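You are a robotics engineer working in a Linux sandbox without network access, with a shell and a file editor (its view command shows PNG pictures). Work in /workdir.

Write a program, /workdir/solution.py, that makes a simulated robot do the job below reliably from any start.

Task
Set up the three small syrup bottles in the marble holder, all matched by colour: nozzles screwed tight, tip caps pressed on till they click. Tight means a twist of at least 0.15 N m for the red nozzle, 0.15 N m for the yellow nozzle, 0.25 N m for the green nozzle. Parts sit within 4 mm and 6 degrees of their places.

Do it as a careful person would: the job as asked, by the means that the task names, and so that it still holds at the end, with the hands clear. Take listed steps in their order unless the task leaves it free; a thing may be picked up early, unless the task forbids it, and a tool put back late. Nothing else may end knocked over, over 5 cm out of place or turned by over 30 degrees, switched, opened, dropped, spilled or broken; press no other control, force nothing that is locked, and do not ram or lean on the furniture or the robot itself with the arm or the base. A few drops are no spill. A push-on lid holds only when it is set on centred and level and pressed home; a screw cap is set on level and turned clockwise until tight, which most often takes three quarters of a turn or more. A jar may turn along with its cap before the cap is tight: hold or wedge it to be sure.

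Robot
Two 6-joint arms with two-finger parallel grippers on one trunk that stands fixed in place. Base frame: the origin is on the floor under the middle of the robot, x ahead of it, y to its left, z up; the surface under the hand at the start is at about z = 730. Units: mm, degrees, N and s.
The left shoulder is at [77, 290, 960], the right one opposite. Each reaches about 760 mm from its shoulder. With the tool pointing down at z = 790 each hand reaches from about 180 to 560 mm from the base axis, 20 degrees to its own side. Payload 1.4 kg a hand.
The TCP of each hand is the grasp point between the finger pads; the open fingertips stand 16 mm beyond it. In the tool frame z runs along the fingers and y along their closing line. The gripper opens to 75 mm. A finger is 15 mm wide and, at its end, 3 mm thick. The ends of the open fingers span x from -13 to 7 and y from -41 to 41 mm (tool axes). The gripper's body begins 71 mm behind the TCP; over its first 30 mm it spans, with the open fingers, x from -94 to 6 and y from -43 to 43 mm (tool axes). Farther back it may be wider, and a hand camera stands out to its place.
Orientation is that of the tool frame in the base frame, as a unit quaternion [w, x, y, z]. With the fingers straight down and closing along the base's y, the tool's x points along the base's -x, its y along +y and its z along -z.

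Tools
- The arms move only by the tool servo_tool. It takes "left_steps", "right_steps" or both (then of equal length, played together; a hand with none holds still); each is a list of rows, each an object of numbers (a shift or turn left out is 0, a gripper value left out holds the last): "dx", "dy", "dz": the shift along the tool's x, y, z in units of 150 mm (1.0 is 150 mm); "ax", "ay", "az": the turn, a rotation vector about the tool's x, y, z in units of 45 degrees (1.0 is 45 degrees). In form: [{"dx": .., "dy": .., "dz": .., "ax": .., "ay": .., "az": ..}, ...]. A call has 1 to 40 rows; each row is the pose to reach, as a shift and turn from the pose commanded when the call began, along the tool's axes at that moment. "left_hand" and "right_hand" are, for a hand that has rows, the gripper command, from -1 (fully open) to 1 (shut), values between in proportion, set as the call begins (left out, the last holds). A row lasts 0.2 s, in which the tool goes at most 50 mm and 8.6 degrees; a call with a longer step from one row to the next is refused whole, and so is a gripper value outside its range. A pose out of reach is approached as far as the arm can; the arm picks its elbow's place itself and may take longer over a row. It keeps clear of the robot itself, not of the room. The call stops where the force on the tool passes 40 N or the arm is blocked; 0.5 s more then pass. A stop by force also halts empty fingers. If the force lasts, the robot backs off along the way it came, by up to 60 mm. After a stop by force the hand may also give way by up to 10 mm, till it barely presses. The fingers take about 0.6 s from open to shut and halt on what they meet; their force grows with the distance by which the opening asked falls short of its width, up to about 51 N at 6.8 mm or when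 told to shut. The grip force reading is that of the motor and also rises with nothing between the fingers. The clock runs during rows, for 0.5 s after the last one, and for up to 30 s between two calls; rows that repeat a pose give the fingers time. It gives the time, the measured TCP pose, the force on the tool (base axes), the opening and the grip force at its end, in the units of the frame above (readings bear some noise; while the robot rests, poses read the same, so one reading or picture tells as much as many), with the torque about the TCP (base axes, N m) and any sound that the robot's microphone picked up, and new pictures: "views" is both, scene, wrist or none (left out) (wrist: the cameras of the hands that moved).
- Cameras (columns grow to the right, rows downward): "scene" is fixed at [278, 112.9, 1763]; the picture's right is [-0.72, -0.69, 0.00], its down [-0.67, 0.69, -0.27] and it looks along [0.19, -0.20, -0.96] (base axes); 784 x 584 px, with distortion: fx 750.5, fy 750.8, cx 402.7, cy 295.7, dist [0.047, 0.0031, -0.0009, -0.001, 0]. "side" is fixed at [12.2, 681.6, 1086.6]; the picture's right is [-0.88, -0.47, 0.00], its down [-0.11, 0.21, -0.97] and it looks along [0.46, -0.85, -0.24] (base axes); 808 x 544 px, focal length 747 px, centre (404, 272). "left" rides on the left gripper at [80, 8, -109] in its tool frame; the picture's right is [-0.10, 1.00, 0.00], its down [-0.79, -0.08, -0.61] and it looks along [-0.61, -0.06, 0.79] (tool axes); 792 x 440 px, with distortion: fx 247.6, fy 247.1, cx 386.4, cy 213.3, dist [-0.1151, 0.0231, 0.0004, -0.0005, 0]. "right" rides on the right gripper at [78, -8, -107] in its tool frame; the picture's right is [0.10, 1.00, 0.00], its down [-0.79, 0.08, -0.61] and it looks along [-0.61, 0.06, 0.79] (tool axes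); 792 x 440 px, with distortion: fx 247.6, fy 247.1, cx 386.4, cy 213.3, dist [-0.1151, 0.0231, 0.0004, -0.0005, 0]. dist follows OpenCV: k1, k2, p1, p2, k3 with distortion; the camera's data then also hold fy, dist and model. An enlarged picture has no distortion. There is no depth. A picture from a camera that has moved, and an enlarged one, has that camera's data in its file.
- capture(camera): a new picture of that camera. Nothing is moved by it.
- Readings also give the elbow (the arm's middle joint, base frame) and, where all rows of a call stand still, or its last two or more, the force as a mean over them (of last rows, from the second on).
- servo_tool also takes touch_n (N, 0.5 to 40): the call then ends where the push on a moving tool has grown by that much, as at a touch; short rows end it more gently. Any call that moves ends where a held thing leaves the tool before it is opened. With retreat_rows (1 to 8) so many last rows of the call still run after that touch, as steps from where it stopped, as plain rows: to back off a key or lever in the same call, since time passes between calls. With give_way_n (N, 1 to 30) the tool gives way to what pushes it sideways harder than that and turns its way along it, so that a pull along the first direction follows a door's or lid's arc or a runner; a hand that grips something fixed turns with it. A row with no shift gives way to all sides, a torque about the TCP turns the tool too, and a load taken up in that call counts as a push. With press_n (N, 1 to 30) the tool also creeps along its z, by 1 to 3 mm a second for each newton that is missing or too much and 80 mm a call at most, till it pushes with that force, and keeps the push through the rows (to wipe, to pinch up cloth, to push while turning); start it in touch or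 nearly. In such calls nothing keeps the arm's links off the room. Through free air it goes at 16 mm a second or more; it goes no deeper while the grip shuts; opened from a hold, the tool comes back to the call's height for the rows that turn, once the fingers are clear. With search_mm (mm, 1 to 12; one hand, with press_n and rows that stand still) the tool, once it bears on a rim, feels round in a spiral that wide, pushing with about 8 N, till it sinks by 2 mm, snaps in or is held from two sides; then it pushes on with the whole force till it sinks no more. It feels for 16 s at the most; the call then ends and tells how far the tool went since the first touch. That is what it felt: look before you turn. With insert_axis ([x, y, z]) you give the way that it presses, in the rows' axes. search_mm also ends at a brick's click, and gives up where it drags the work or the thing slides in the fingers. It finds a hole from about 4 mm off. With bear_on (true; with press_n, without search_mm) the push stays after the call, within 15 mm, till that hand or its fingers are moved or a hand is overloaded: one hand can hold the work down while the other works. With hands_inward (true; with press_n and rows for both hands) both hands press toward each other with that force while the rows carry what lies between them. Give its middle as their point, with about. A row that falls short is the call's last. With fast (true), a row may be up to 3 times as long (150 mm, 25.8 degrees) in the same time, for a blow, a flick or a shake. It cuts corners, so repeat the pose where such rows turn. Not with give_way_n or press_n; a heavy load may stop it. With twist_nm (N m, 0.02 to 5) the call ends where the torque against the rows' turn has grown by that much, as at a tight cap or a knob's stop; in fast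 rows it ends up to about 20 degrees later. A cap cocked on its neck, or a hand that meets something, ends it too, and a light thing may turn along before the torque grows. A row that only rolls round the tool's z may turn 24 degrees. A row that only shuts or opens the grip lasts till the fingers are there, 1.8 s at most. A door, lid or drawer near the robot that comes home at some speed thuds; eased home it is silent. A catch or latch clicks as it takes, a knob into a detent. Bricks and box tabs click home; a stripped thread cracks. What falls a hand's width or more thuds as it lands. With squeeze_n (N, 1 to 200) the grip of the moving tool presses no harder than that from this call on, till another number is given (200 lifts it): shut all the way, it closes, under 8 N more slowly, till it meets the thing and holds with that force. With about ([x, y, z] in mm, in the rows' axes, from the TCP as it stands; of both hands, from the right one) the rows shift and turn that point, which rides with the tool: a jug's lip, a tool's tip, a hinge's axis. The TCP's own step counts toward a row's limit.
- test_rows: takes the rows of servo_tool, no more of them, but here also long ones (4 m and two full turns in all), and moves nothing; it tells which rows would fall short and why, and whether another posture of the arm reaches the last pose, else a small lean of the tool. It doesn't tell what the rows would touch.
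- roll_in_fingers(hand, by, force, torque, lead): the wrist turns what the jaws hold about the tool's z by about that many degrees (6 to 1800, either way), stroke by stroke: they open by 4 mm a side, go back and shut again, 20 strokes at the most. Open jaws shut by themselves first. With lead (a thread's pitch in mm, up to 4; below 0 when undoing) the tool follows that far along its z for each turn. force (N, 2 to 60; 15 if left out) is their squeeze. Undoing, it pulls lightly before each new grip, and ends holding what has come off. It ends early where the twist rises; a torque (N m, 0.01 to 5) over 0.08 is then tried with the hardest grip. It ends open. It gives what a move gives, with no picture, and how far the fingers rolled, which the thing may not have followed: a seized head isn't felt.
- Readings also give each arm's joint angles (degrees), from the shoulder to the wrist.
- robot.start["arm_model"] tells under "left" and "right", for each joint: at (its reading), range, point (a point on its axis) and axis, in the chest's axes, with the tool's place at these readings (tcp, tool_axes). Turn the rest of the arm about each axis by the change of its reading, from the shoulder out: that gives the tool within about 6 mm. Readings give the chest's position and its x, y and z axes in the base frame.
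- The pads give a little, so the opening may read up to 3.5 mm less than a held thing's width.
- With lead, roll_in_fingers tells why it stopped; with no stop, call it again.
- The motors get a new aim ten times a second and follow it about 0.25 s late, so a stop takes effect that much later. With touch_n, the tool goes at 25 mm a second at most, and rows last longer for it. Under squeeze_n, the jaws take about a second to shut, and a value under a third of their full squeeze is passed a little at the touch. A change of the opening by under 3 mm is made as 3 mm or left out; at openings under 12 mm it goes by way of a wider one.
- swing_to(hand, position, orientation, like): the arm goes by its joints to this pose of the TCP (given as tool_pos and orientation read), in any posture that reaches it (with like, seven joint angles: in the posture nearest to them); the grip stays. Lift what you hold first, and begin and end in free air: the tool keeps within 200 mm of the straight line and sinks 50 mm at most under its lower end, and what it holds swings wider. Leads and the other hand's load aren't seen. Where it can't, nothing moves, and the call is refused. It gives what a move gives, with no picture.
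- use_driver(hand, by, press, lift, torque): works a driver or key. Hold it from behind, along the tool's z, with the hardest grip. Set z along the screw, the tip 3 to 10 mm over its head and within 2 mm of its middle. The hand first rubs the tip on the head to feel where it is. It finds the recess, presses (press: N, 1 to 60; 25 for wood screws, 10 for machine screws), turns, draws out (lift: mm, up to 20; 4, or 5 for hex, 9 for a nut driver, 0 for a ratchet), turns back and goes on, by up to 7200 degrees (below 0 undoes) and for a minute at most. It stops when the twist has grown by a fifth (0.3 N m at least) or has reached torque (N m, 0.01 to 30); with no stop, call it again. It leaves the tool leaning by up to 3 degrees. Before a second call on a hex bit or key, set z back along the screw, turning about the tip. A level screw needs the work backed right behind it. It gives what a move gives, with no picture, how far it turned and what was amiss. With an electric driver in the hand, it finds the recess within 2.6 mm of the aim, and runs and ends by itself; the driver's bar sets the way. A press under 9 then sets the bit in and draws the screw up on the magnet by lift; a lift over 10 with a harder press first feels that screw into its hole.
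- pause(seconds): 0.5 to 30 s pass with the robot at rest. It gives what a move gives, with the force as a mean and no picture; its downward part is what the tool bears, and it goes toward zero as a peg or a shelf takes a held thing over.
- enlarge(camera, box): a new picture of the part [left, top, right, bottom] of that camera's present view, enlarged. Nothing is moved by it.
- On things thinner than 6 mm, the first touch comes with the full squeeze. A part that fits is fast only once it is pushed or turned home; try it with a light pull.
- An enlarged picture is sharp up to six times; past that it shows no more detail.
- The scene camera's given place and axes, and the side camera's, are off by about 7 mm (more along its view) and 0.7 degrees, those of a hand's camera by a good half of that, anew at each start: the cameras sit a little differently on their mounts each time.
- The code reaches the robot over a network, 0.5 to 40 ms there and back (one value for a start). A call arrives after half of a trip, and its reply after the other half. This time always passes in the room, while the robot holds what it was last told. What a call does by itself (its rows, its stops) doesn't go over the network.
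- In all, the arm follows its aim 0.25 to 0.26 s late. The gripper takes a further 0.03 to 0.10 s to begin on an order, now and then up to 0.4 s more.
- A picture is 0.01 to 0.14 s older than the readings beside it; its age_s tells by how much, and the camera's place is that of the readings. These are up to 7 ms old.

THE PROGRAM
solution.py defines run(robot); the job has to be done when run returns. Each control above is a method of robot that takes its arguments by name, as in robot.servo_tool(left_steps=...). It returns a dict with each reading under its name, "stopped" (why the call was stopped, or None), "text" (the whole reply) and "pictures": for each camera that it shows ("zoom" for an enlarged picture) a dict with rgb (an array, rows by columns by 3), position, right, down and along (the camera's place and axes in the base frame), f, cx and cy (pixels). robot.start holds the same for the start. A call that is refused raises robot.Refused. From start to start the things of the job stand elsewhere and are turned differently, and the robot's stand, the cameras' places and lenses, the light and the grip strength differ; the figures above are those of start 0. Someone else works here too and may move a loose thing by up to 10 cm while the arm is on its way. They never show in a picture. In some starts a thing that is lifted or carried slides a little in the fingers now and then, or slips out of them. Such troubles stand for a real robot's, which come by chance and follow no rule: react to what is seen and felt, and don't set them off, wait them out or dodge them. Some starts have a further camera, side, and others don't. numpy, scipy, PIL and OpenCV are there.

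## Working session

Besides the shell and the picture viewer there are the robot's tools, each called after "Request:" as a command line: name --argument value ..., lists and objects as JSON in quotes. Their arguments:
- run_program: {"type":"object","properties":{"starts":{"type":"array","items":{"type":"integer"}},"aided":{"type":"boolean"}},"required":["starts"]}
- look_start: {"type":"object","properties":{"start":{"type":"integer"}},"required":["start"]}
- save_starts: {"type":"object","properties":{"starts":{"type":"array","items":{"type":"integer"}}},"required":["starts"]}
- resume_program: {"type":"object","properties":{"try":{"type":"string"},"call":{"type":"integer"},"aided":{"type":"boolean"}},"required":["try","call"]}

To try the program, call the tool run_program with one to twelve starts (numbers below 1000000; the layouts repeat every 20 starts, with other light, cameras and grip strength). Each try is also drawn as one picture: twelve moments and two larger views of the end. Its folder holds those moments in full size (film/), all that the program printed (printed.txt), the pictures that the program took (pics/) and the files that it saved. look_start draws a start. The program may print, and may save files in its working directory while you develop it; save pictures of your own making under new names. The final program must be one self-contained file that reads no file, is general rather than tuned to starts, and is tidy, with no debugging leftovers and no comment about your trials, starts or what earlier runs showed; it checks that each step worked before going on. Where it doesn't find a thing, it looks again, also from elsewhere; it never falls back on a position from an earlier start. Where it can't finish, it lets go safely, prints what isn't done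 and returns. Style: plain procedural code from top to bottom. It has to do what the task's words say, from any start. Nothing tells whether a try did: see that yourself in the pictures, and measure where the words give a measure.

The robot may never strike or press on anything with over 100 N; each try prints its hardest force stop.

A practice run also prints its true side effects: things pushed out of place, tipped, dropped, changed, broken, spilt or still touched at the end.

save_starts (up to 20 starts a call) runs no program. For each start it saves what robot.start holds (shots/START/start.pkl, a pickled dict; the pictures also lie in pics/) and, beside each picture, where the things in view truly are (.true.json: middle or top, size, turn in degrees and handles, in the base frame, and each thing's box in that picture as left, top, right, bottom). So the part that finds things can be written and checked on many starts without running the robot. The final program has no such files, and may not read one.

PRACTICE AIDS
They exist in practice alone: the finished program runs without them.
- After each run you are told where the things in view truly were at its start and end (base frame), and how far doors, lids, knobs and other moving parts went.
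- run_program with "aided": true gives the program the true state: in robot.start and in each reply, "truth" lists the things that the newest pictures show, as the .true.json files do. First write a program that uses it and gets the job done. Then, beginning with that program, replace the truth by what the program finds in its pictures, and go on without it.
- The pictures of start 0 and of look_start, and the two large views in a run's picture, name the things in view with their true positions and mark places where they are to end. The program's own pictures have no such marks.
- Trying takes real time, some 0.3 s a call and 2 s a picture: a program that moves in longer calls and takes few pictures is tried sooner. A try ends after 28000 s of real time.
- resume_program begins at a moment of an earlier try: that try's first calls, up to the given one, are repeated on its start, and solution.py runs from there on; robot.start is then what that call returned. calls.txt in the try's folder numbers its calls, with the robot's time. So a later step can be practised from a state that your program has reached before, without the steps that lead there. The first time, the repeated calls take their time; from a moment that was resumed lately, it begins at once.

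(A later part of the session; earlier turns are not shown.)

```bash
cd /workdir && cat src/f_act.py src/h_run.py
```

```text
# ---------------------------------------------------------------- looking again

def seek(looks, thing):
    """Seeks a resting part afresh in these pictures, at the height at which it was."""
    if thing.kind == "holder":
        found = detect_holder(looks)
    else:
        found = detect(looks, thing.kind, thing.colour, height_of(thing) * (len(stack_of(thing)) > 1))
    if found is None or found.fit < 0.5:
        return False
    if thing.kind == "holder":
        turned = (found.at[:3, 0] @ thing.at[:3, 0]) + label_evidence(looks, found) < 0
        found.at = found.at @ spin(UP * np.pi * turned)
    thing.at, thing.sd = found.at, found.sd
    return True


def look_around(hand):
    """Checks that the parts near a hand are where they were, and follows those that have been moved."""
    look = take_look(hand)
    for thing in resting_things():
        if thing.bearer is None and length((thing.at - look.eye)[:3, 3]) < 380:
            twin = new_thing(thing.kind, thing.colour, thing.at, sd=thing.sd)
            adjust([look], [twin], (7, 3, 1.5))
            if twin.shown > 25 and twin.fit < 0.3:
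                seek([look], thing)
            elif twin.fit > 0.6 and length((twin.at - thing.at)[:3, 3]) > 5:
                thing.at = twin.at


def look_closely(hand, things):
    """Fits these parts to an enlarged picture, and gives the picture; they have to be about where expected."""
    shapes = [SYRUP[24:] - UP * drop for drop in (0, 32)]
    points = [apply(place_of(thing), np.vstack(shapes if thing.kind == "bottle" else SOLIDS[thing.kind]))
              for thing in things]
    look = zoom_on(hand, np.vstack([np.vstack(points) + step for step in 5 * np.vstack([np.eye(3), -np.eye(3)])]))
    starts = [thing.at for thing in things]
    for reaches in ((4, 2, 1.2, 1.2), (10, 5, 2.5, 1.2, 1.2)) if look else ():
        adjust([look], things, reaches)
        if all(thing.fit > 0.4 for thing in things):
            return look
        for thing, start in zip(things, starts):
            thing.at = start
    raise Trouble(f"the {name_of(min(things, key=lambda thing: thing.fit))} isn't seen where it should be")


# ---------------------------------------------------------------- taking and putting

SQUEEZE = {"bottle": 35, "nozzle": 40, "cap": 35}


def height_of(thing):
    return place_of(thing)[2, 3] - TABLE


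def make_way_for(hand):
    mate = other_hand(hand)
    if abs(joints(mate) - PARK).max() > 15 * DEG:
        park(mate)


def shut_on(hand, thing, squeeze=None):
    """Shuts the fingers on a part between them, and checks that they have it."""
    at = inverse(tool(hand)) @ thing.at
    by_ends = abs(at[1, 2]) > 0.7
    gap = set_gap(hand, 0, squeeze or SQUEEZE[thing.kind])
    if not -4.5 < gap - (20 if by_ends else WIDTH[thing.kind]) < 2.5:
        raise Trouble(f"the {hand} hand shut to {gap} mm on the {name_of(thing)}")
    axis = at[:3, 2] * (EY if by_ends else 1 - EY)
    thing.origin, thing.at = thing.at, pose(turn_onto(at[:3, 2], axis) @ at[:3, :3], at[:3, 3] * (1 - EY))
    thing.hand, thing.sd, thing.gap = hand, HELD_SD, gap


def is_held(thing):
    return abs(gap_of(thing.hand) - thing.gap) < 3


def check_held(thing):
    if not is_held(thing):
        raise Trouble(f"the {name_of(thing)} has slipped out of the {thing.hand} hand")


def let_go(thing, gap=None):
    """Opens the fingers on a part that is borne by something else."""
    hand, T = thing.hand, place_of(thing)
    relax(hand)
    set_gap(hand, gap or OPENING[thing.kind])
    axis = T[:3, 2] * (1 - UP if is_lying(T) else UP)
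    thing.at, thing.hand = pose(turn_onto(T[:3, 2], axis) @ T[:3, :3], T[:3, 3]), None
    thing.sd = LYING_SD if is_lying(T) else STANDING_SD if T[2, 3] < TABLE + 50 else MOUNTED_SD


def withdraw(hand):
    """Draws the open fingers back from a part, as far as the arm can."""
    T = tool(hand)
    way = [T @ shift(0, 0, -back) for back in np.arange(10, STAND_OFF + 1, 10)]
    way = list(takewhile(lambda step: leeway(hand, joints_for(hand, step)) > 1, way))
    if way:
        move(hand, way[-1])


def take(thing, point, upright=True, hands=HANDS, tilts=TILTS):
    """Picks a part up with a grip that can bring it to a point; gives False if there is none."""
    for _ in range(5):
        grip = best_grip(thing, point, upright, hands, tilts)
        if grip is None:
            return False
        hand, planned, world.last_grip = grip.hand, thing.at.copy(), grip.pose
        make_way_for(hand)
        set_gap(hand, OPENING[thing.kind])
        travel(hand, backed_off(grip.pose))
        look_around(hand)
        if length((thing.at - planned)[:3, 3]) > 12 or thing.at[:3, 2] @ planned[:3, 2] < 0.9:
            continue
        look = look_closely(hand, [thing])
        turned = (thing.at @ inverse(planned))[:3, :3] if is_lying(planned) else np.eye(3)
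        if thing.kind == "cap" and hole_evidence([look], thing) < 0:
            thing.at = thing.at @ spin(EY * np.pi)
            if upright:
                continue
        T = pinch(thing.kind, thing.at, heading_of(pose(turned) @ grip.pose), grip.tilt)
        if pose_cost(hand, T, OPENING[thing.kind], stack_of(thing)) == np.inf:
            continue
        move(hand, T @ shift(0, 0, -14))
        if settle(hand, T, 1.2, 3) > 4.5:
            raise Trouble(f"the {hand} hand doesn't get round the {name_of(thing)}")
        shut_on(hand, thing)
        move(hand, shift(0, 0, 10) @ tool(hand))
        check_held(thing)
        return True
    raise Trouble(f"the {name_of(thing)} keeps changing its place")


def place_for(thing, point, up=UP):
    """The best pose in which the hand that holds a part has it at a point."""
    cost, T = best_place(thing.hand, tool(thing.hand), thing, thing.at, point, up)
    if cost == np.inf:
        raise Trouble(f"the {thing.hand} hand can't bring the {name_of(thing)} to its place")
    return T


def bring(thing, point, rise, up=UP):
    """Carries a held part till it is some way above a point, coming from the best side."""
    travel(thing.hand, shift(0, 0, rise) @ place_for(thing, point, up))
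    check_held(thing)


def put_down(thing, spot):
    """Sets a held part on a spot of the table, the same side up as it was taken."""
    hand, up, point = thing.hand, thing.origin[2, :3], np.r_[spot[:2], thing.origin[2, 3]]
    if length(place_of(thing)[:3, 3] - point) > 20:
        bring(thing, point, 10, up)
    T = placing(tool(hand), thing.at, point + 5 * UP, up)
    settle(hand, T, 1.5, 2)
    move(hand, shift(0, 0, -8) @ T, 4)
    let_go(thing)
    thing.at[2, 3] = point[2]
    withdraw(hand)


def move_over(thing, spot):
    if not take(thing, np.r_[spot[:2], thing.at[2, 3]], upright=False):
        raise Trouble(f"the {name_of(thing)} is out of reach")
    put_down(thing, spot)


def handier_spot(thing, point, hands, tilts):
    """A spot to which a part can be moved, and from which it can go on upright to a point."""
    options = [(cost + min(abs(length((spot - foot(hand))[:2]) - 370) for hand in hands) / 8
                + length(spot - thing.at[:3, 3]) / 12, spot) for cost, spot in free_spots([thing])]
    best_cost, best, tried = np.inf, None, []
    for cost, spot in sorted(options, key=lambda option: option[0]):
        if len(tried) < 8 and cost + 40 < best_cost and all(length(spot - other) > 45 for other in tried):
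            tried.append(spot)
            first = best_grip(thing, np.r_[spot[:2], thing.at[2, 3]], upright=False)
            with supposing(thing, first.result if first else thing.at):
                second = first and best_grip(thing, point, True, hands, tilts)
            if second and cost + first.cost + second.cost < best_cost:
                best_cost, best = cost + first.cost + second.cost, spot
    if best is None:
        raise Trouble(f"the {name_of(thing)} can't be taken the right way round")
    return best


def fetch(thing, point, hands=HANDS, tilts=TILTS):
    """Picks a part up so that it can stand at a point; if need be, it is first moved to a handier spot."""
    for _ in range(3):
        if take(thing, point, True, hands, tilts):
            return thing.hand
        move_over(thing, handier_spot(thing, point, hands, tilts))
    raise Trouble(f"the {name_of(thing)} can't be taken the right way round")


def line_up(thing, mouth, point, tolerance=0.7):
    """Eases a held part down till its mouth, a point on its axis, is at a point.

    The joints stick when they stand, so the part is steered while it sinks.
    """
    hand, at = thing.hand, thing.at @ shift(0, 0, mouth)
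    move(hand, placing(tool(hand), at, point + 12 * UP))
    for step in range(14):
        T, wanted = tool(hand), placing(tool(hand), at, point)
        x, y, z = point - (T @ at)[:3, 3]
        if z > -0.5 or lag_of(hand) > 10:
            break
        down = 3 if np.hypot(x, y) < tolerance else min(3, -z / 3) if z < -3.5 or step > 10 else 0
        if length(step_between(T, wanted)[3:]) > 1.2 * DEG and z < -5:
            bear(hand, [shift(0, 0, -z - down) @ wanted])
        else:
            bear(hand, [shift(0.7 * x, 0.7 * y, -down) @ T])


# ---------------------------------------------------------------- the whole job

MOST_SETBACKS = 6


def begin(robot):
    world.robot, world.now, world.heard, world.things = robot, dict(robot.start), "", {}
    world.setbacks, world.bad_grips, world.last_grip, world.tight = 0, [], np.eye(4), set()
    world.aim = {hand: read_pose(hand) for hand in HANDS}
    world.calibration = {hand: np.zeros(len(CALIBRATION_SD)) for hand in HANDS}
    world.mount = {hand: inverse(read_pose(hand)) @ given_pose(robot.start["pictures"][hand]) for hand in HANDS}
    world.wood = {}
    world.lens = {hand: make_look(hand, robot.start["pictures"][hand]) for hand in HANDS}
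    world.wood = {}


def survey():
    """Both hands look over the table; gives the pictures, and one of each hand's open fingers.

    After a setback they look from other angles, and from high enough to clear a finished bottle.
    """
    sights, finger_looks, random = [], [], np.random.default_rng(world.setbacks)
    for hand in HANDS:
        follow(hand, joint_line(hand, PARK))
    for hand in HANDS:
        set_gap(hand, 0)
        for k, q in enumerate(SURVEY):
            if world.setbacks:
                q = q + DEG * (random.uniform(-1, 1, 6) * (6, 0, 0, 3, 6, 12) + (0, -1, -7, 8, 0, 0))
            follow(hand, joint_line(hand, q))
            sights.append(take_look(hand))
            if k == 2:
                set_gap(hand, 75)
                finger_looks.append(zoom_on(hand, apply(tool(hand), box((7, -25), (-50, 50), (16, -25)))))
                set_gap(hand, 0)
        follow(hand, joint_line(hand, PARK))
    return sights, finger_looks


def orient(sights, parts):
    """Turns these newly found parts, if need be, so that their labels or holes lie as the pictures show."""
    for part in parts:
        if part.kind == "holder" and label_evidence(sights, part) < 0:
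            part.at = part.at @ spin(UP * np.pi)
        if part.kind == "cap" and is_lying(part.at) and hole_evidence(sights, part) < 0:
            part.at = part.at @ spin(EY * np.pi)


def find_everything():
    sights = []
    for _ in range(3):
        more, finger_looks = survey()
        sights = sights[-len(more):] + more
        make_sense_of(sights, finger_looks)
        if len(world.things) == len(PARTS):
            break
        world.setbacks += 1
    orient(sights, world.things.values())
    chart_table(sights)


def look_again():
    """Looks over the table once more, and finds what has been moved or is missing."""
    sights = survey()[0]
    known = [thing for thing in resting_things() if thing.bearer is None]
    adjust(sights, known, (4, 2, 1.5), sights)
    for thing in known:
        if thing.fit < 0.6 and not seek(sights, thing) and thing.fit < 0.3 and len(stack_of(thing)) == 1:
            del world.things[thing.kind, thing.colour]
    for kind, colour in PARTS:
        if (kind, colour) not in world.things:
            thing = detect_holder(sights) if kind == "holder" else detect(sights, kind, colour)
            thing = thing or kind == "nozzle" and detect(sights, kind, colour, NECK_TOP - 3)
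            if thing:
                world.things[kind, colour] = thing
                orient(sights, [thing])


def set_free(thing):
    """Puts a held part back where it was taken; of one that has slipped out, guesses the place."""
    hand = thing.hand
    if is_held(thing) and length((place_of(thing) - thing.origin)[:3, 3]) > 5:
        for spot in [thing.origin[:3, 3]] + [spot for _, spot in sorted(free_spots([]), key=lambda s: s[0])[:40:8]]:
            with suppress(Trouble):
                if thing.hand and is_held(thing):
                    put_down(thing, spot)
    if thing.hand:
        let_go(thing)
        thing.at = pose(thing.origin[:3, :3], np.r_[thing.at[:2, 3], thing.origin[2, 3]])
        withdraw(hand)


def back_out():
    """Lets go of everything where that is safe, and takes both hands out of the way."""
    holding = {thing.hand: thing for thing in world.things.values() if thing.hand}
    for hand in sorted(HANDS, key=lambda hand: hand in holding):
        relax(hand)
        with suppress(Trouble):
            if hand in holding:
                set_free(holding[hand])
            elif tool(hand)[2, 3] < TABLE + 180:
                set_gap(hand, min(gap_of(hand) + 25, 75))
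                withdraw(hand)
    for hand in sorted(HANDS, key=lambda hand: -tool(hand)[2, 3]):
        try:
            park(hand)
        except Trouble:
            follow(hand, line(tool(hand), shift(0, 0, max(TABLE + 220 - tool(hand)[2, 3], 0)) @ tool(hand)))
            follow(hand, joint_line(hand, PARK))


def parts_of(colour):
    missing = [key for key in PARTS if key not in world.things and key[1] in (None, colour)]
    if missing:
        raise Trouble("not found: " + ", ".join(" ".join(filter(None, key[::-1])) for key in missing))
    return [world.things[kind, colour] for kind in ("nozzle", "bottle", "cap")]


def steps_left(colour):
    """What remains to be done for one colour: each step with the words for it."""
    nozzle, bottle, cap = (world.things.get((kind, colour)) for kind in ("nozzle", "bottle", "cap"))
    steps = [(bottle and bottle.bearer, set_nozzle_on, "nozzle is not on its bottle"),
             (colour in world.tight, tighten, "nozzle is not tight"),
             (cap and cap.bearer, press_cap_on, "tip cap is not clicked on"),
             (nozzle and ("holder", None) in world.things and is_seated(nozzle), seat_bottle,
              "bottle is not in its well")]
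    return [(step, f"the {colour} {words}") for done, step, words in steps if not done]


def run(robot):
    begin(robot)
    find_everything()
    setbacks = dict.fromkeys(COLOURS, 0)
    depth = {colour: well_of(colour)[0] if ("holder", None) in world.things else 0 for colour in COLOURS}
    for _ in range(60):
        open_colours = [colour for colour in COLOURS if steps_left(colour) and setbacks[colour] < MOST_SETBACKS]
        if not open_colours:
            break
        colour = min(open_colours, key=lambda colour: (setbacks[colour] // 2, -depth[colour]))
        try:
            steps_left(colour)[0][0](*parts_of(colour))
        except (Trouble, robot.Refused) as trouble:
            print(f"Setback: {trouble}")
            setbacks[colour] += 1
            world.setbacks += 1
            world.bad_grips.append(world.last_grip)
            back_out()
            look_again()
    for hand in HANDS:
        with suppress(Trouble):
            park(hand)
    undone = [words for colour in COLOURS for _, words in steps_left(colour)]
    print("Not done: " + "; ".join(undone) if undone else "Done: all three bottles are set up in the holder.")
```

```bash
cd /workdir && cat src/g_job.py src/z_dev.py; cat dev/full.py dev/x.py dev/seg.sh dev/ed.py dev/mock.py dev/pic.py dev/last.py
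```

```text
# ---------------------------------------------------------------- the nozzle

TIGHTENING_TORQUE = 0.46


def stand_for_work(thing, loose_parts):
    """Sees to it that a bottle, or a nozzle with it, stands where both hands can work on it."""
    spot = best_work_spot(thing, loose_parts)
    if spot is None:
        raise Trouble(f"there is no room to work on the {thing.colour} bottle")
    if length((spot - thing.at[:3, 3])[:2]) > 5:
        move_over(thing, spot)


def screw_path(nozzle, angle, push, step=8 * DEG, wobble=0.0):
    """Tool poses that turn a held nozzle clockwise and push it down by some mm."""
    point = place_of(nozzle)[:3, 3]
    T = placing(tool(nozzle.hand), nozzle.at, point)
    return [shift(*wobble * np.sin(np.pi * a / angle) * (turn(UP * 4 * np.pi * a / angle) @ EX)
                  - UP * (push + PITCH * a / (2 * np.pi))) @ swung(T, point, -a) for a in between(0, angle, step)]


def turn_left_to(hand, heading):
    """How far a hand can still turn clockwise before it has this heading."""
    T = tool(hand)
    return -swing_angle(hand, T, swung(T, T[:3, 3], heading - heading_of(T)))


def set_nozzle_on(nozzle, bottle, cap):
    """Takes a nozzle to its bottle, and turns it on the rim till it drops onto the thread."""
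    stand_for_work(bottle, [nozzle, cap])
    spot = bottle.at[:3, 3].copy()
    arcs = {hand: screwing_arc(hand, spot, [nozzle, bottle]) for hand in HANDS}
    hands = [hand for hand in HANDS if len(arcs[hand]) >= min(10, max(map(len, arcs.values())))]
    hand = fetch(nozzle, spot + UP * NOZZLE_SEAT, hands, [0])
    above = bottle.at[:3, 3] + UP * (NECK_TOP + 14)
    if length((above - spot)[:2]) > 15 or not arcs[hand]:
        raise Trouble(f"the {name_of(bottle)} has been moved")
    T = placing(tool(hand), nozzle.at, above)
    travel(hand, swung(T, above, arcs[hand][0] - heading_of(T)))
    check_held(nozzle)
    look_around(hand)
    if length(bottle.at[:2, 3] - above[:2]) > 15:
        raise Trouble(f"the {name_of(bottle)} has been moved")
    for _ in range(4):
        look_closely(hand, [nozzle, bottle])
        line_up(nozzle, 0, bottle.at[:3, 3] + UP * (NECK_TOP + 2))
        note('lined', hand, nozzle)
        start = tool(hand)
        bear(hand, [shift(0, 0, -8) @ start])
        for angle, step, wobble in ((25 * DEG, 8 * DEG, 0), (60 * DEG, 4 * DEG, 2.8)):
            bear(hand, screw_path(nozzle, angle, 5, step, wobble))
            note('turned', hand, nozzle)
            check_held(nozzle)
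            if height_of(nozzle) < NECK_TOP - 4.5:
                bottle.bearer, bottle.at, bottle.sd = nozzle, shift(0, 0, -NOZZLE_SEAT - 3), FIXED_SD
                nozzle.origin = place_of(nozzle)
                relax(hand)
                follow(hand, screw_path(nozzle, max(turn_left_to(hand, arcs[hand][-1]), 10 * DEG), 15))
                note('ran', hand, nozzle)
                let_go(nozzle, 56)
                return withdraw(hand)
        relax(hand)
        move(hand, shift(0, 0, 10) @ tool(hand))
        move(hand, shift(0, 0, 12) @ start)
        check_held(nozzle)
    raise Trouble(f"the {name_of(nozzle)} doesn't go onto its bottle")


def steady(nozzle, cap):
    """One hand takes hold of a nozzle's bottle from the side; gives the plan of that hold."""
    for _ in range(3):
        spot = np.r_[nozzle.at[:2, 3], TABLE]
        hold = best_hold(spot, stack_of(nozzle))
        if hold is None:
            stand_for_work(nozzle, [cap])
            continue
        make_way_for(hold.hand)
        set_gap(hold.hand, OPENING["bottle"])
        travel(hold.hand, hold.pose @ shift(0, 0, -40))
        look_around(hold.hand)
        if length(nozzle.at[:2, 3] - spot[:2]) < 15:
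            look_closely(hold.hand, [nozzle])
            settle(hold.hand, shift(*nozzle.at[:2, 3] - spot[:2], 0) @ hold.pose, 1.2)
            if abs(set_gap(hold.hand, 0) - WIDTH["bottle"]) > 5:
                break
            follow(hold.hand, [shift(0, 0, -2.5) @ tool(hold.hand)])
            return hold
    raise Trouble(f"the {nozzle.colour} bottle can't be held")


def grip_again(hand, nozzle, heading):
    """Takes a new hold of a nozzle on its bottle, the open fingers being round it or just above."""
    start, goal = (pinch("nozzle", nozzle.at, h, 0) for h in (heading_of(tool(hand)), heading))
    follow(hand, [swung(start, nozzle.at[:3, 3], a) for a in between(0, swing_angle(hand, start, goal), 8 * DEG)])
    look_closely(hand, [nozzle])
    settle(hand, pinch("nozzle", nozzle.at, heading, 0), 2, 2)
    shut_on(hand, nozzle, 200)


def twist_on(hand):
    """The clockwise twist between the hands, as both of them feel it."""
    return (world.now[hand + "_ft_torque"][2] - world.now[other_hand(hand) + "_ft_torque"][2]) / 2


def tightening_stroke(nozzle, heading):
    """Turns briskly till the nozzle resists, then step by step; tells whether it has become tight."""
    hand, at_rest = nozzle.hand, twist_on(nozzle.hand)
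    stopped = follow(hand, screw_path(nozzle, turn_left_to(hand, heading), 2, 5 * DEG), twist_nm=0.15)
    note('stroke', hand, nozzle)
    left = turn_left_to(hand, heading)
    for T in screw_path(nozzle, left + 3 * DEG, 1, 2.5 * DEG) if stopped and left > 0 else ():
        send(hand, [links(hand, joints_for(hand, T))[0]] * 2)
        note('step %.2f' % (twist_on(hand) - at_rest), hand, nozzle)
        if twist_on(hand) - at_rest > TIGHTENING_TORQUE:
            return True
    return False


def tighten(nozzle, bottle, cap):
    """One hand holds the bottle while the other turns its nozzle till it is tight."""
    hold = steady(nozzle, cap)
    hand, tight = other_hand(hold.hand), False
    set_gap(hand, 54)
    travel(hand, shift(0, 0, 25) @ pinch("nozzle", nozzle.at, hold.arc[0], 0))
    look_closely(hand, [nozzle])
    for _ in range(22):
        grip_again(hand, nozzle, hold.arc[0])
        tight = tightening_stroke(nozzle, hold.arc[-1])
        let_go(nozzle, 54)
        if tight or gap_of(hold.hand) < WIDTH["bottle"] - 5:
            break
    if not tight or height_of(nozzle) > NOZZLE_SEAT + 7:
        raise Trouble(f"the {name_of(nozzle)} doesn't get tight")
    world.tight.add(nozzle.colour)
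    nozzle.at[2, 3], bottle.at = TABLE + NOZZLE_SEAT, shift(0, 0, -NOZZLE_SEAT)
    withdraw(hand)
    park(hand)
    relax(hold.hand)
    set_gap(hold.hand, OPENING["bottle"])
    withdraw(hold.hand)


# ---------------------------------------------------------------- the cap

CAP_TILTS = TILTS[TILTS > -12 * DEG]


def gauge_cap(cap):
    """Measures how a cap sits in the fingers, from which it may have been squeezed some way."""
    look = zoom_on(cap.hand, apply(place_of(cap), box(*[(-16, 16)] * 3)))
    twins = [new_thing("cap", cap.colour, shift(0.8 * off, 0, 0.6 * off) @ cap.at, cap.hand, HELD_SD)
             for off in (0, -3, 3, -6, 6)]
    for twin in twins:
        adjust([look], [twin], (3, 3, 3, 2, 1.5, 1.2))
    best = max(twins, key=lambda twin: twin.fit)
    if best.fit > 0.3:
        cap.at, cap.fit = best.at, best.fit


def sight_nozzle(cap, nozzle):
    """Holds a cap behind and beside its nozzle, where the shut fingers hide neither, and measures both."""
    hand = cap.hand
    for _ in range(3):
        seat = nozzle.at[:3, 3] + UP * CAP_SEAT
        T = place_for(cap, seat)
        across, back = T[:3, 1], np.cross(T[:3, 1], UP)
        options = [shift(*35 * back + side * across + 22 * UP) @ T for side in (-40, 40)]
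        T = min(options, key=lambda option: pose_cost(hand, option, WIDTH["cap"]))
        if length((T - tool(hand))[:3, 3]) < 70 and is_level_move(tool(hand), T):
            move(hand, T)
        else:
            travel(hand, T)
        check_held(cap)
        look_around(hand)
        if length(nozzle.at[:2, 3] - seat[:2]) < 12:
            gauge_cap(cap)
            return look_closely(hand, [nozzle])
    raise Trouble(f"the {nozzle.colour} bottle keeps changing its place")


def snap_home(cap, tip):
    """Pushes a cap ever harder onto a tip, keeping the soft wrist upright; tells whether it has snapped on."""
    hand, world.heard = cap.hand, ""
    T = placing(tool(hand), cap.at @ shift(0, 0, -10), tip)
    for _ in range(26):
        error, snapped = step_between(tool(hand), T), "snap" in world.heard or "click" in world.heard
        on_the_tip = lag_of(hand) > 12 and error[2] < 5.5
        if on_the_tip or length(error[:2]) > 6 or world.now[hand + "_wrist_force"][2] > 24:
            break
        error[2] = -6
        stopped = send(hand, [nudged(world.aim[hand], 0.7 * error)])
        note('press lag %.0f' % lag_of(hand), hand, cap)
        if snapped or stopped or "out of reach" in world.now["text"]:
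            break
    return "snap" in world.heard or "click" in world.heard


def press_cap_on(nozzle, bottle, cap):
    """Sets a tip cap on its nozzle, and presses till it is heard to click."""
    hand = fetch(cap, nozzle.at[:3, 3] + UP * CAP_SEAT, tilts=CAP_TILTS)
    note('fetched', hand, cap)
    for ahead in (0, 0, 2, -2):
        sight_nozzle(cap, nozzle)
        note('sighted fit %.2f' % cap.fit, hand, cap)
        tip = nozzle.at[:3, 3] + UP * NOZZLE_TIP + ahead * np.cross(UP, tool(hand)[:3, 1])
        line_up(cap, -10, tip + 2.5 * UP)
        note('cap lined', hand, cap)
        if snap_home(cap, tip):
            let_go(cap, 30)
            cap.bearer, cap.at, cap.sd = nozzle, shift(0, 0, CAP_SEAT), FIXED_SD
            return withdraw(hand)
        relax(hand)
        move(hand, shift(0, 0, tip[2] + 24 - place_of(cap)[2, 3]) @ tool(hand))
        check_held(cap)
    raise Trouble(f"the {name_of(cap)} doesn't click on")


# ---------------------------------------------------------------- the holder

def well_of(colour):
    return apply(world.things["holder", None].at, EX * WELLS[colour])


def is_seated(nozzle):
    offset = place_of(nozzle)[:3, 3] - well_of(nozzle.colour) - UP * (WELL_FLOOR + NOZZLE_SEAT)
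    return length(offset[:2]) < 8 and offset[2] < 10


def seat_bottle(nozzle, bottle, cap):
    """Carries a finished bottle by its nozzle into the well that bears its colour."""
    holder, seat = world.things["holder", None], UP * (WELL_FLOOR + NOZZLE_SEAT)
    hand = fetch(nozzle, well_of(nozzle.colour) + seat)
    for _ in range(4):
        well = well_of(nozzle.colour)
        bring(nozzle, well + seat, HOLDER_HEIGHT - WELL_FLOOR + 14)
        look_around(hand)
        if length(well_of(nozzle.colour) - well) < 15:
            break
    for _ in range(4):
        look_closely(hand, [nozzle, bottle, holder])
        line_up(nozzle, -NOZZLE_SEAT, well_of(nozzle.colour) + UP * (HOLDER_HEIGHT + 2), 1.2)
        note('over well', hand, bottle)
        bear(hand, line(tool(hand), shift(0, 0, -16) @ tool(hand), 5))
        note('in well', hand, bottle)
        check_held(nozzle)
        if height_of(bottle) < HOLDER_RIM - 4:
            bear(hand, line(tool(hand), shift(0, 0, WELL_FLOOR - 7 - height_of(bottle)) @ tool(hand), 6))
            note('on floor', hand, bottle)
            let_go(nozzle, 56)
            nozzle.at[2, 3] = TABLE + seat[2]
            withdraw(hand)
            look_closely(hand, [nozzle])
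            if is_seated(nozzle):
                return
            break
        relax(hand)
        move(hand, shift(0, 0, HOLDER_HEIGHT + 14 - height_of(bottle)) @ tool(hand))
    raise Trouble(f"the {name_of(bottle)} doesn't go into its well")




def note(*a):
    pass
import sys; sys.path.insert(0,'/workdir/dev')
from x import *
import core; wire(core)
from core import *
trace(core,['back_out','look_again','find_everything'])
def run(robot):
    guard(4200)
    count=[0]
    def keep(name):
        f=getattr(core,name)
        def g(*a):
            count[0]+=1; checkpoint(world,'c%d'%count[0]); return f(*a)
        setattr(core,name,g)
    for n in ('set_nozzle_on','tighten','press_cap_on','seat_bottle','back_out'): keep(n)
    core.run(robot)
    order('capture',camera='scene')
    print('END',truth(world,*PARTS))
import os; os.environ['OPENBLAS_NUM_THREADS']='1'
import sys, signal, pickle, time
sys.path.insert(0,'/workdir/dev')
import numpy as np
np.set_printoptions(precision=2,suppress=True,linewidth=170)
def guard(sec):
    sys.stdout=open('log.txt','w',buffering=1)
    def boom(*a): raise TimeoutError('wall-clock guard')
    signal.signal(signal.SIGALRM,boom); signal.alarm(sec)
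def instrument(core):
    w=core.world; plain=core.order; w.calls=0; w.verbose=False
    def order(control,**k):
        r=plain(control,**k); w.calls+=1
        if w.verbose or r.get('stopped'): print('   [%d]'%w.calls,control,{a:b for a,b in k.items() if 'steps' not in a},'stopped:',r.get('stopped'))
        return r
    core.order=order
def checkpoint(w,name):
    pickle.dump({k:v for k,v in vars(w).items() if k not in('robot','now')},open(name+'.pkl','wb')); print('checkpoint',name,'call',w.calls,flush=True)
def restore(w,robot,path):
    vars(w).update(pickle.load(open(path,'rb'))); w.robot=robot; w.now=dict(robot.start)
def tru(w,word):
    return ' '.join('%s %s yaw %s tilt %s|'%(t['name'][:12],t['centre'],t['yaw'],t['tilt']) for t in w.now.get('truth',[]) if any(x in t['name'] for x in word))
NAMES={'small tea syrup bottle':('bottle','yellow'),'small hibiscus syrup bottle':('bottle','red'),'small mint syrup bottle':('bottle','green'),'syrup holder':('holder',None)}
for c in ('red','yellow','green'): NAMES[c+' nozzle']=('nozzle',c); NAMES[c+' tip cap']=('cap',c)
def truth(w,*keys):
    t={NAMES.get(x['name']):x for x in w.now.get('truth',[])}
    return ' '.join('%s%s %s y%d t%d'%((k[1] or '-')[0],k[0][0].upper(),[int(v) for v in t[k]['centre']],t[k]['yaw'],t[k]['tilt']) for k in keys if k in t)
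def trace(core,names):
    w=core.world; w.depth=0
    def short(a):
        if hasattr(a,'kind'): return core.name_of(a)
        if isinstance(a,list) and a and hasattr(a[0],'kind'): return [core.name_of(t) for t in a]
        if isinstance(a,np.ndarray): return (a[:3,3] if a.shape==(4,4) else a).round(1) if a.size<17 else '..'
        if isinstance(a,list): return '[%d]'%len(a)
        return round(a,2) if isinstance(a,float) else a
    def wrap(n,f):
        def g(*a,**k):
            t0=time.process_time(); c0=w.calls; w.depth+=1; r='RAISED'
            try: r=f(*a,**k); return r
            finally:
                w.depth-=1; extra=''
                if n=='look_closely': extra=' '.join('%s fit %.2f/%d %s'%(core.name_of(t),t.fit,t.shown,core.place_of(t)[:3,3].round(1)) for t in a[1])+' | '+truth(w,*[(t.kind,t.colour) for t in a[1]]); r='ok' if r!='RAISED' else r
                if n=='best_grip' and r: r='%s cost %.0f head %.0f tilt %.0f'%(r.hand,r.cost,core.heading_of(r.pose)/core.DEG,r.tilt/core.DEG) if r!='RAISED' else r
                if n in('best_hold','steady') and r and r!='RAISED': r='%s cost %.0f head %.0f arc %d z %.0f'%(r.hand,r.cost,core.heading_of(r.pose)/core.DEG,len(r.arc),r.pose[2,3]-730)
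                if n=='line_up': extra='err %s'%(a[2]-(core.place_of(a[0])@core.shift(0,0,a[1]))[:3,3]).round(1)
                print('%s[%d-%d t%.0f cpu%.1f] %s'%(' '*w.depth,c0,w.calls,w.now['t'],time.process_time()-t0,n),*[short(x) for x in a[:3]],'->',short(r),extra,flush=True)
        return g
    for n in names: setattr(core,n,wrap(n,getattr(core,n)))
def wire(core):
    w=core.world; instrument(core)
    trace(core,['best_grip','take','travel','look_closely','seek','move_over','line_up','best_work_spot','hole_evidence','steady','set_nozzle_on','tighten','press_cap_on','seat_bottle'])
    def note(tag,h,t):
        F=np.array(w.now[h+'_wrist_force']); M=np.array(w.now[h+'_ft_torque']); T=core.place_of(t)
        keys={'cap':('nozzle','cap')}.get(t.kind,('bottle','nozzle'))
        print('  *[%d]'%w.calls,tag,'q7 %.0f'%(core.joints(h)[5]/core.DEG),core.name_of(t),T[:3,3].round(1),'tilt %.1f'%np.degrees(np.arccos(min(T[2,2],1))),'F',F,'Mz %.2f'%M[2],'gap',core.gap_of(h),truth(w,*[(k,t.colour) for k in keys]),flush=True)
    core.note=note
    plain=core.order
    def order(control,**k):
        r=plain(control,**k)
        for l in r.get('text','').split('\n'):
            if any(x in l for x in('heard','sound','click','leant','out of reach','thud','crack')): print('   ![%d]'%w.calls,l[:170])
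        return r
    core.order=order
#!/bin/sh
# seg.sh RUN from to : log lines for calls from..to
awk -v a=$2 -v b=$3 '{ if (match($0,/\[[0-9]+/)) n=substr($0,RSTART+1,RLENGTH-1)+0; if (n>=a && n<=b && $0 !~ /best_grip|checkpoint/) print }' /workdir/runs/$1/log.txt | sed 's/ cpu[0-9.]*//; s/  */ /g' | cut -c1-${4:-200}
def sub(path, old, new, count=1):
    path='/workdir/src/'+path; s=open(path).read(); assert old in s, (path, old[:60]); open(path,'w').write(s.replace(old,new,count))
def cut(path, a, b, new):
    path='/workdir/src/'+path; s=open(path).read(); i=s.index(a); j=s.index(b,i+1) if b else len(s); open(path,'w').write(s[:i]+new+s[j:])
"""Kinematic dry run of the planning chain: python mock.py pkl..."""
from pic import *
import traceback
W=world
def fake_order(control,**k):
    assert control=='servo_tool',control
    dt=0.5
    for h in HANDS:
        if h+'_steps' in k:
            rows=k[h+'_steps']; dt+=0.2*len(rows); r=rows[-1]; v=np.array([r.get(a,0) for a in ROW_KEYS])
            T=read_pose(h)@nudged(np.eye(4),np.r_[v[:3]*150,v[3:]*45*DEG]); setpose(h,T)
            if leeway(h,joints(h))<-0.5: print('    !! leeway',h,leeway(h,joints(h)),joints(h)/DEG)
        if h+'_hand' in k:
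            g=(1-k[h+'_hand'])*37.5; dt+=0.8
            if g<1:
                T=tool(h); near=min([t for t in W.things.values() if t.kind!='holder'],key=lambda t:distance_to(t,apply(T,[PINCH]))[0])
                g=(20 if abs(T[:3,1]@place_of(near)[:3,2])>0.7 else WIDTH[near.kind])-1
            W.now[h+'_finger_gap']=g
    W.now['t']+=dt; W.now['text']='click'; W.now['stopped']=None
    return W.now
def setpose(h,T):
    v=turn_vector(T[:3,:3]); a=length(v); W.now.update({h+'_tool_pos':T[:3,3],h+'_orientation':[np.cos(a/2),*(v/a*np.sin(a/2))]})
def stroke(nozzle,heading):
    follow(nozzle.hand,screw_path(nozzle,turn_left_to(nozzle.hand,heading),0,5*DEG)); nozzle.at=inverse(tool(nozzle.hand))@shift(*place_of(nozzle)[:2,3],TABLE+108); return True
core.order=fake_order; core.look_around=lambda *a:None; core.look_closely=lambda *a:None; core.hole_evidence=lambda *a:1; core.tightening_stroke=stroke; core.gauge_cap=lambda c:None
def snap(cap,tip):
    move(cap.hand,shift(0,0,-15)@tool(cap.hand)); return True
core.snap_home=snap
plain_send=core.send
def send(hand,aims,**o):
    s=plain_send(hand,aims,**o); held=[t for t in W.things.values() if t.hand==hand]
    for t in held:   # things rest on what is under them
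        low=min(height_of(p)-(7 if p.kind=='cap' else 0) for p in stack_of(t))
        if low<0: setpose(hand,shift(0,0,-low)@read_pose(hand)); W.aim[hand]=read_pose(hand)
    return s
core.send=send
log=[]
def spy(name,fmt):
    f=getattr(core,name)
    def g(*a,**k):
        r=f(*a,**k); s=fmt(a,r)
        if s: log.append(s)
        return r
    setattr(core,name,g)
spy('move_over',lambda a,r:'MOVE %s->(%d,%d)'%(a[0].kind,*a[1][:2]))
spy('steady',lambda a,r:'hold %s arc%d c%.0f'%(r.hand[0],len(r.arc),r.cost))
spy('take',lambda a,r:r and '%s:%s t%.0f'%(a[0].kind[0].upper(),a[0].hand[0],np.arcsin(tool(a[0].hand)[2,0]*-1)/DEG))
plain_way=core.best_way
def best_way(hand,ways,room):
    way=plain_way(hand,ways,room); L=load_of(hand)
    if room==14: log.append('h%.0f'%max(min(apply(T@at,SOLIDS[k][0])[:,2].min() for k,at in L)-TABLE for T in way))
    return way
core.best_way=best_way
def load(path):
    d=pickle.load(open(path,'rb'))
    if isinstance(d,tuple): W.calibration,W.things,W.chart,W.bare=d
    else: vars(W).update(d)
    fake_now(); W.now.update(t=0,text='',left_ft_torque=[0]*3,right_ft_torque=[0]*3,left_wrist_force=[0]*3,right_wrist_force=[0]*3)
    W.aim={h:read_pose(h) for h in HANDS}; W.setbacks,W.bad_grips,W.tight,W.heard=0,[],set(),''
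if __name__=='__main__':
  flip=int(sys.argv[1])
  for path in sys.argv[2:]:
    load(path); print('==',path,'holder',W.things['holder',None].at[:2,3].round(),'%.0f'%(np.arctan2(*W.things['holder',None].at[1::-1,0])/DEG),flush=True)
    for c in COLOURS:
        cap=W.things['cap',c]
        if flip and is_lying(cap.at): cap.at=cap.at@spin(EY*np.pi)
    for col in sorted(COLOURS,key=lambda c:-well_of(c)[0]):
        log.clear(); t0=time.process_time(); r0=W.now['t']
        try:
            for step in (core.set_nozzle_on,core.tighten,core.press_cap_on,core.seat_bottle): step(*parts_of(col))
        except Trouble as e:
            print('  ',col,' '.join(log),'TROUBLE',step.__name__,e,flush=True); break
        print('  ',col,' '.join(log),'| cpu %.0f robot %.0f'%(time.process_time()-t0,W.now['t']-r0),flush=True)
from x import *
import core, json, cv2, glob
from core import *
def picture(path):
    d=json.load(open(path.replace('.png','.json'))); d=dict(d); d['rgb']=cv2.imread(path)[:,:,::-1].copy(); return d
def state(run,name):
    vars(world).update(pickle.load(open(f'/workdir/runs/{run}/{name}.pkl','rb')))
def fake_now(gaps=(75,75)):
    world.now={}
    for h,g in zip(HANDS,gaps):
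        T=links(h,PARK)[0]; v=turn_vector(T[:3,:3]); a=length(v)
        world.now.update({h+'_tool_pos':T[:3,3],h+'_orientation':[np.cos(a/2),*(v/a*np.sin(a/2))],h+'_finger_gap':g})
def overlay(look,things,hand_wood=None):
    im=np.clip(look.rgb*world.wood[look.hand],0,255).astype(np.uint8)[:,:,::-1].copy()
    for t in things:
        T=place_of(t,[look]); P=contour(t,look.view@T)[0]; px,ok=locate(look,apply(T,P))
        for p in px[ok]: cv2.circle(im,(int(round(p[0]*8)),int(round(p[1]*8))),8,(255,255,0),-1,cv2.LINE_AA,3)
    return im
import sys,glob,cv2,numpy as np
run=glob.glob('/workdir/runs/'+sys.argv[1]+'*')[0]; P=sorted(glob.glob(run+'/pics/*.png'),key=lambda p:int(p.split('/')[-1].split('_')[0]))
P=[P[int(i)] for i in sys.argv[2:]]; print([p.split('/')[-1] for p in P])
a=[cv2.resize(cv2.imread(p),(640,356)) for p in P]
if len(a)%2: a.append(a[0]*0)
cv2.imwrite('/workdir/dev/v.png',np.vstack([np.hstack(a[i:i+2]) for i in range(0,len(a),2)]))
```

```bash
cd /workdir/dev && cat t22.py && timeout 100 python t22.py | head -70
```

```text
from x import *
from core import *
import re, collections
world.calibration={h:np.zeros(18) for h in HANDS}
D=pickle.load(open('../runs/028_start0/body.pkl','rb'))+pickle.load(open('../runs/028_start21/body.pkl','rb'))
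print(collections.Counter(re.sub(r'[0-9.]+','',d[3].split('(')[1].split(';')[0]) if '(' in d[3] else d[3] for d in D))
bad=[];good=[]
for hand,q0,qs,text,gap in D:
    m=re.search(r'\(row (\d+): (.*?); short by ([0-9.]+) mm and ([0-9.]+)',text)
    if not m: good+=[(hand,q) for q in qs[-3:]]; continue
    k=int(m[1])-1
    good+=[(hand,q) for q in qs[max(k-2,0):k]]
    if 'body' in m[2]:
        a,b=(qs[k-1] if k else q0),qs[k]; L=length((links(hand,a)[0]-links(hand,b)[0])[:3,3])
        bad.append((hand,b,float(m[3]),b+(a-b)*min(float(m[3])/L,1)))
pickle.dump((good,bad),open('body2.pkl','wb')); print(len(good),len(bad))
def balls(hand,q):
    P,r=arm_balls(hand,q,75); return P,r
G=[balls(*g) for g in good]; GP=np.vstack([P-np.c_[r,0*r,0*r] for P,r in G]); GP=GP[GP[:,0]<260]
# free space seen: least x per (y,z) cell
ys,zs=np.arange(-400,401,25),np.arange(720,1260,20); M=np.full((len(zs),len(ys)),np.nan)
for x,y,z in GP:
    i,j=int(round((z-720)/20)),int(round((y+400)/25))
    if 0<=i<len(zs) and 0<=j<len(ys): M[i,j]=np.fmin(M[i,j],x)
print('    ',' '.join('%4d'%y for y in ys[4:-4]))
for z,row in list(zip(zs,M))[::-1]: print('%4d'%z,' '.join('   .' if np.isnan(v) else '%4d'%v for v in row[4:-4]))
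for hand,b,s,q in bad[::4]:
    T,ch=links(hand,q); m=np.array([1,SIDE[hand],1]); print(hand[0],'%3.0f'%s,(q/DEG).round().astype(int),'cam',(apply(T,CAMERA_BALL)*m).round().astype(int),'rail',(apply(T,(-94,0,-60))*m).round().astype(int),'chain',(ch*m).round().astype(int).tolist())
Counter({'every row is in reach': 1633, "row : the arm would meet the robot's body": 166, 'row : the arm would meet the other arm': 1})
5231 166
     -300 -275 -250 -225 -200 -175 -150 -125 -100  -75  -50  -25    0   25   50   75  100  125  150  175  200  225  250  275  300
1240    1   28   31   64   33   68   49   54   52    .    .    .    .    .    .    .   90   29   30   33   58   37   41   38  -22
1220    0   47   68   40   66   37   49   67   49   76  121    .  207  214  131   79   31   38   53   44   49   53   40   31    7
1200   16   49   85   36   54   84   92   49   69   52   85  136  162  103   74   43   48   59   36   59   44   55   56   32   37
1180   69   31  105   51   44   74   41   59   65   66   59   58   97   65   44   33   41   39   48   52   61   74   46   54   74
1160   89   24   83   43   93   52  105  106   46   89   56   56   48   35   37   44   93   52   59  118   66   61   87   78   66
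1140   96   86   35  123   57  108   67   74   64   50   73   52   57   39   41   77   42   95   89   74   68  118  112  110  159
1120  117  188  115   45   50   72   60   85   60   69   65   60   36   57   47   45   57   67   90  111  145  108  102  194  146
1100  151  169  156  140  108   61  106   68   76   72   54   38   41   43   69   69   74   81   89   74   99  129  125  138  178
1080  139  225  144  175   55   99   71   98   77   82   54   43   70   45   49   61   76  102   82  114  110  161  165  215  196
1060  165  186  181  153  109   58  110   68   86   69   40   72   53   60   65   76   74   94   88   80   93  149  177  214  189
1040  161  122  134  111  105  103   75   79   78   78   40   59   47   50   71   91   85   81   99   96   94  102  108  131  198
1020  173  191  116   73   70   62   68   49   63   61   59   54   55   51   67   79   86   78   83   87  118  100  105  111  194
1000  177  190  201  126  110   92   73   44   42   47   40   49   85   82   72  101   99   82   82   88   93  113  100  105  180
 980  176  191  163  119  115  114   76   92   72   67   71   85   47   60   81   83   89   80   83   87  119   92   97  173  168
 960  132  123  117  117  103   69   97   81   79   99   87   71   65   99   72  105   77   83   96   84  106  119  138  136  168
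 940  170  126  126  119  103   98  105   92   92   92   99   82   60   45   82  102  120   77  101  107  113   95  100  119  166
 920  161  145  140  130  126  125  126  121  117  109   69   65   48  110   95  103  112  111   81   90   94  107  158  122  180
 900  162  166  137  141  129  119  128  116  122  115   50  110  122  114   77   89  128   95  115   85  130  126  170  176  174
 880  182  161  157  137  113  121  128   90   99  118  136  116  120  125   95  129  132  140  125  140  142  116  148  167  175
 860  179  175  159  154  121  127  136  151  147  150  151  114  138  143  153  128  149  137  130  155  159  160  162  163  156
 840  177  175  177  176  155  165  163  159  163  162  155  151  162  159  160  173  162  165  160  160  157  177  170  166  178
 820  175  170  173  176  173  172  169  155  169  164  161  157  158  164  160  158  161  168  159  160  166  176  170  174  183
 800  178  168  173  183  185  163  165  160  167  171  168  164  164  164  170  161  169  167  180  174  162  182  178  171  182
 780  176  169  180  187  184  170  156  169  154  173  174  168  166  169  155  165  169  164  166  152  174  179  176  175  191
 760  175  182  213  201  194  208  164  167  163  171  178  179  179  166  160  160  182  177  171  158  163  198  201  174  215
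 740  180  181    .  207  210  213  204  157  173  219  184  173  200  174  198  187  188  194  191  195  217  230  205  210    .
 720  198    .    .  244  212  233  223  215  198    .  236  219  206    .    .  228  213    .  221    .    .    .    .    .    .
l   4 [ 66  24 118  45 121 -52] cam [ 262 -130  995] rail [216  -3 858] chain [[131, -140, 1238], [193, -2, 1045], [189, -10, 972], [218, 53, 963]]
l   8 [ 63  35 124  75 141 -19] cam [ 201 -166 1030] rail [ 222 -139  841] chain [[163, -98, 1198], [203, -20, 970], [175, -73, 926], [194, -37, 870]]
l  10 [ 74  52  93  44 142 -70] cam [274  27 960] rail [224  78 782] chain [[136, -34, 1158], [175, 103, 959], [172, 92, 886], [191, 158, 875]]
l   4 [ 62   9 137  40 128 -73] cam [ 271 -181 1023] rail [201 -99 865] chain [[112, -204, 1255], [178, -82, 1053], [174, -89, 979], [207, -27, 972]]
l   9 [ 68  36 118  55 133 -33] cam [ 220 -140  980] rail [218 -55 808] chain [[148, -86, 1198], [188, 10, 976], [174, -24, 912], [197, 32, 877]]
l  13 [ 71  57  87  67 133 -37] cam [247 -32 947] rail [230  41 770] chain [[153, -24, 1137], [199, 110, 938], [187, 74, 875], [206, 130, 838]]
l  14 [  79   49   82   34  135 -102] cam [ 270  142 1006] rail [188 163 834] chain [[107, -44, 1177], [141, 136, 1014], [144, 154, 942], [156, 220, 960]]
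l   8 [ 69  44 113  38 136 -59] cam [268 -78 941] rail [225  -5 768] chain [[154, -58, 1173], [188, 31, 948], [182, 14, 876], [206, 77, 858]]
l   7 [ 79  52  82  76 146 -53] cam [ 230   44 1025] rail [200  69 837] chain [[113, -36, 1166], [147, 138, 997], [140, 102, 933], [152, 161, 898]]
l   9 [ 68  53 102  67 130 -30] cam [231 -92 948] rail [219 -32 766] chain [[166, -35, 1145], [204, 62, 923], [186, 16, 868], [206, 65, 822]]
l   5 [ 63  26 145  14 146 -68] cam [ 239 -183  972] rail [ 224 -112  795] chain [[146, -127, 1208], [165, -90, 967], [162, -95, 893], [194, -32, 888]]
r  10 [ 66  21 126  65 137 -37] cam [ 218 -171 1047] rail [ 211 -105  867] chain [[129, -147, 1238], [183, -29, 1030], [167, -65, 968], [191, -12, 930]]
r   8 [ 74  41 112  14 138 -85] cam [275   1 957] rail [214  74 791] chain [[128, -62, 1186], [158, 44, 967], [162, 60, 895], [181, 125, 910]]
r  14 [ 75  45 101  33 130 -85] cam [287  34 948] rail [192  75 787] chain [[127, -51, 1179], [162, 79, 974], [162, 79, 900], [180, 147, 900]]
r   5 [ 71  70  71  82 121 -28] cam [239 -16 918] rail [215  53 740] chain [[161, -3, 1090], [211, 145, 902], [195, 99, 847], [212, 148, 800]]
r  10 [ 65  22 130  28 123 -58] cam [ 262 -152  964] rail [211 -23 831] chain [[132, -144, 1233], [180, -38, 1017], [180, -38, 943], [210, 26, 944]]
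r   8 [ 73  49  78  73 125 -54] cam [ 277    8 1013] rail [209  87 852] chain [[136, -57, 1182], [194, 130, 1035], [186, 105, 966], [205, 168, 941]]
r  10 [ 56  -2 146  18 123  58] cam [ 109 -105  870] rail [ 288 -125  935] chain [[94, -249, 1259], [172, -130, 1059], [185, -111, 989], [222, -56, 1010]]
r   6 [ 45  14 141  27  98 -64] cam [ 277 -261  917] rail [222 -96 835] chain [[157, -203, 1242], [232, -129, 1021], [230, -130, 947], [280, -81, 945]]
r   8 [  49   32  157  -28  146 -109] cam [ 290 -204  949] rail [ 254 -172  764] chain [[205, -134, 1174], [180, -162, 932], [196, -144, 862], [240, -94, 885]]
r   4 [ 65  42  98  56 105 -42] cam [269 -88 943] rail [220  53 822] chain [[162, -82, 1196], [230, 63, 1011], [222, 45, 939], [251, 107, 921]]
r   3 [ 62  16 146  20 134 -85] cam [ 275 -171  982] rail [ 198 -119  814] chain [[131, -167, 1232], [166, -100, 999], [165, -102, 925], [198, -40, 923]]
r  18 [ 78  66  57  82 140 -54] cam [253  88 998] rail [209 132 817] chain [[122, -13, 1119], [165, 188, 987], [158, 158, 920], [172, 220, 891]]
l  12 [ 59  28 130  40 123 -49] cam [ 254 -194  959] rail [222 -84 805] chain [[164, -130, 1216], [212, -50, 990], [201, -69, 919], [235, -12, 898]]
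l   8 [ 71  28 119  49 138 -59] cam [ 248  -94 1021] rail [206 -27 846] chain [[122, -118, 1227], [165, 10, 1023], [159, -8, 952], [180, 56, 933]]
l  18 [ 54  30 113  24 103  43] cam [164 -24 869] rail [353   9 873] chain [[177, -137, 1225], [263, -17, 1029], [273, -4, 957], [313, 52, 973]]
l   4 [ 67  29 116  55 128 -38] cam [ 231 -136  999] rail [220 -26 843] chain [[138, -117, 1224], [192, 11, 1022], [182, -12, 953], [208, 48, 929]]
l   8 [ 65  23 129  29 123 -58] cam [ 264 -152  963] rail [214 -23 830] chain [[135, -142, 1232], [184, -36, 1017], [184, -37, 943], [214, 27, 942]]
l  11 [ 73  36 121  22 138 -71] cam [259 -64 957] rail [206  16 790] chain [[128, -79, 1196], [156, 13, 971], [157, 13, 897], [177, 80, 897]]
l  10 [ 78  49  85  46 136 -72] cam [264  61 994] rail [199 132 827] chain [[115, -47, 1178], [153, 127, 1009], [153, 127, 935], [168, 195, 935]]
l  11 [ 19   1 154   4  85 -12] cam [ 167 -288  865] rail [ 330 -187  880] chain [[132, -275, 1250], [232, -241, 1028], [257, -232, 959], [319, -211, 985]]
r   9 [ 67  42  88  19 109  28] cam [172  81 864] rail [323 182 924] chain [[151, -83, 1202], [223, 90, 1044], [237, 125, 981], [260, 180, 1017]]
r   9 [ 82  56  77  41 157 -91] cam [ 223  139 1013] rail [207 161 823] chain [[101, -23, 1151], [128, 155, 984], [129, 163, 910], [139, 232, 918]]
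r  17 [ 47  20 129  20 104  47] cam [155 -76 872] rail [347 -81 872] chain [[170, -182, 1240], [257, -89, 1031], [267, -78, 958], [314, -28, 972]]
r  10 [ 69  47  74  49 132  67] cam [165 130 867] rail [338 125 949] chain [[149, -72, 1191], [225, 124, 1065], [230, 137, 992], [254, 201, 1005]]
r   7 [ 65  13 129  50 128 -55] cam [ 247 -175 1032] rail [204 -72 876] chain [[114, -186, 1254], [179, -49, 1061], [172, -63, 989], [201, -1, 974]]
r  12 [  77   27  131    0  152 -107] cam [ 230  -15 1021] rail [204  12 832] chain [[103, -111, 1219], [123, -20, 992], [129, 7, 923], [144, 70, 950]]
r   3 [ 50  31 116  24 100  47] cam [169 -34 862] rail [361 -28 848] chain [[194, -141, 1218], [280, -39, 1013], [287, -30, 940], [332, 23, 951]]
r   7 [ 54  25 116  42 122  82] cam [171  -6 864] rail [336 -92 909] chain [[165, -158, 1238], [257, -34, 1047], [254, -37, 973], [296, 19, 970]]
r   4 [ 72  25 126  24 136 -85] cam [269 -60 998] rail [197  -4 829] chain [[116, -123, 1227], [151, -11, 1012], [153, -5, 938], [174, 61, 944]]
```

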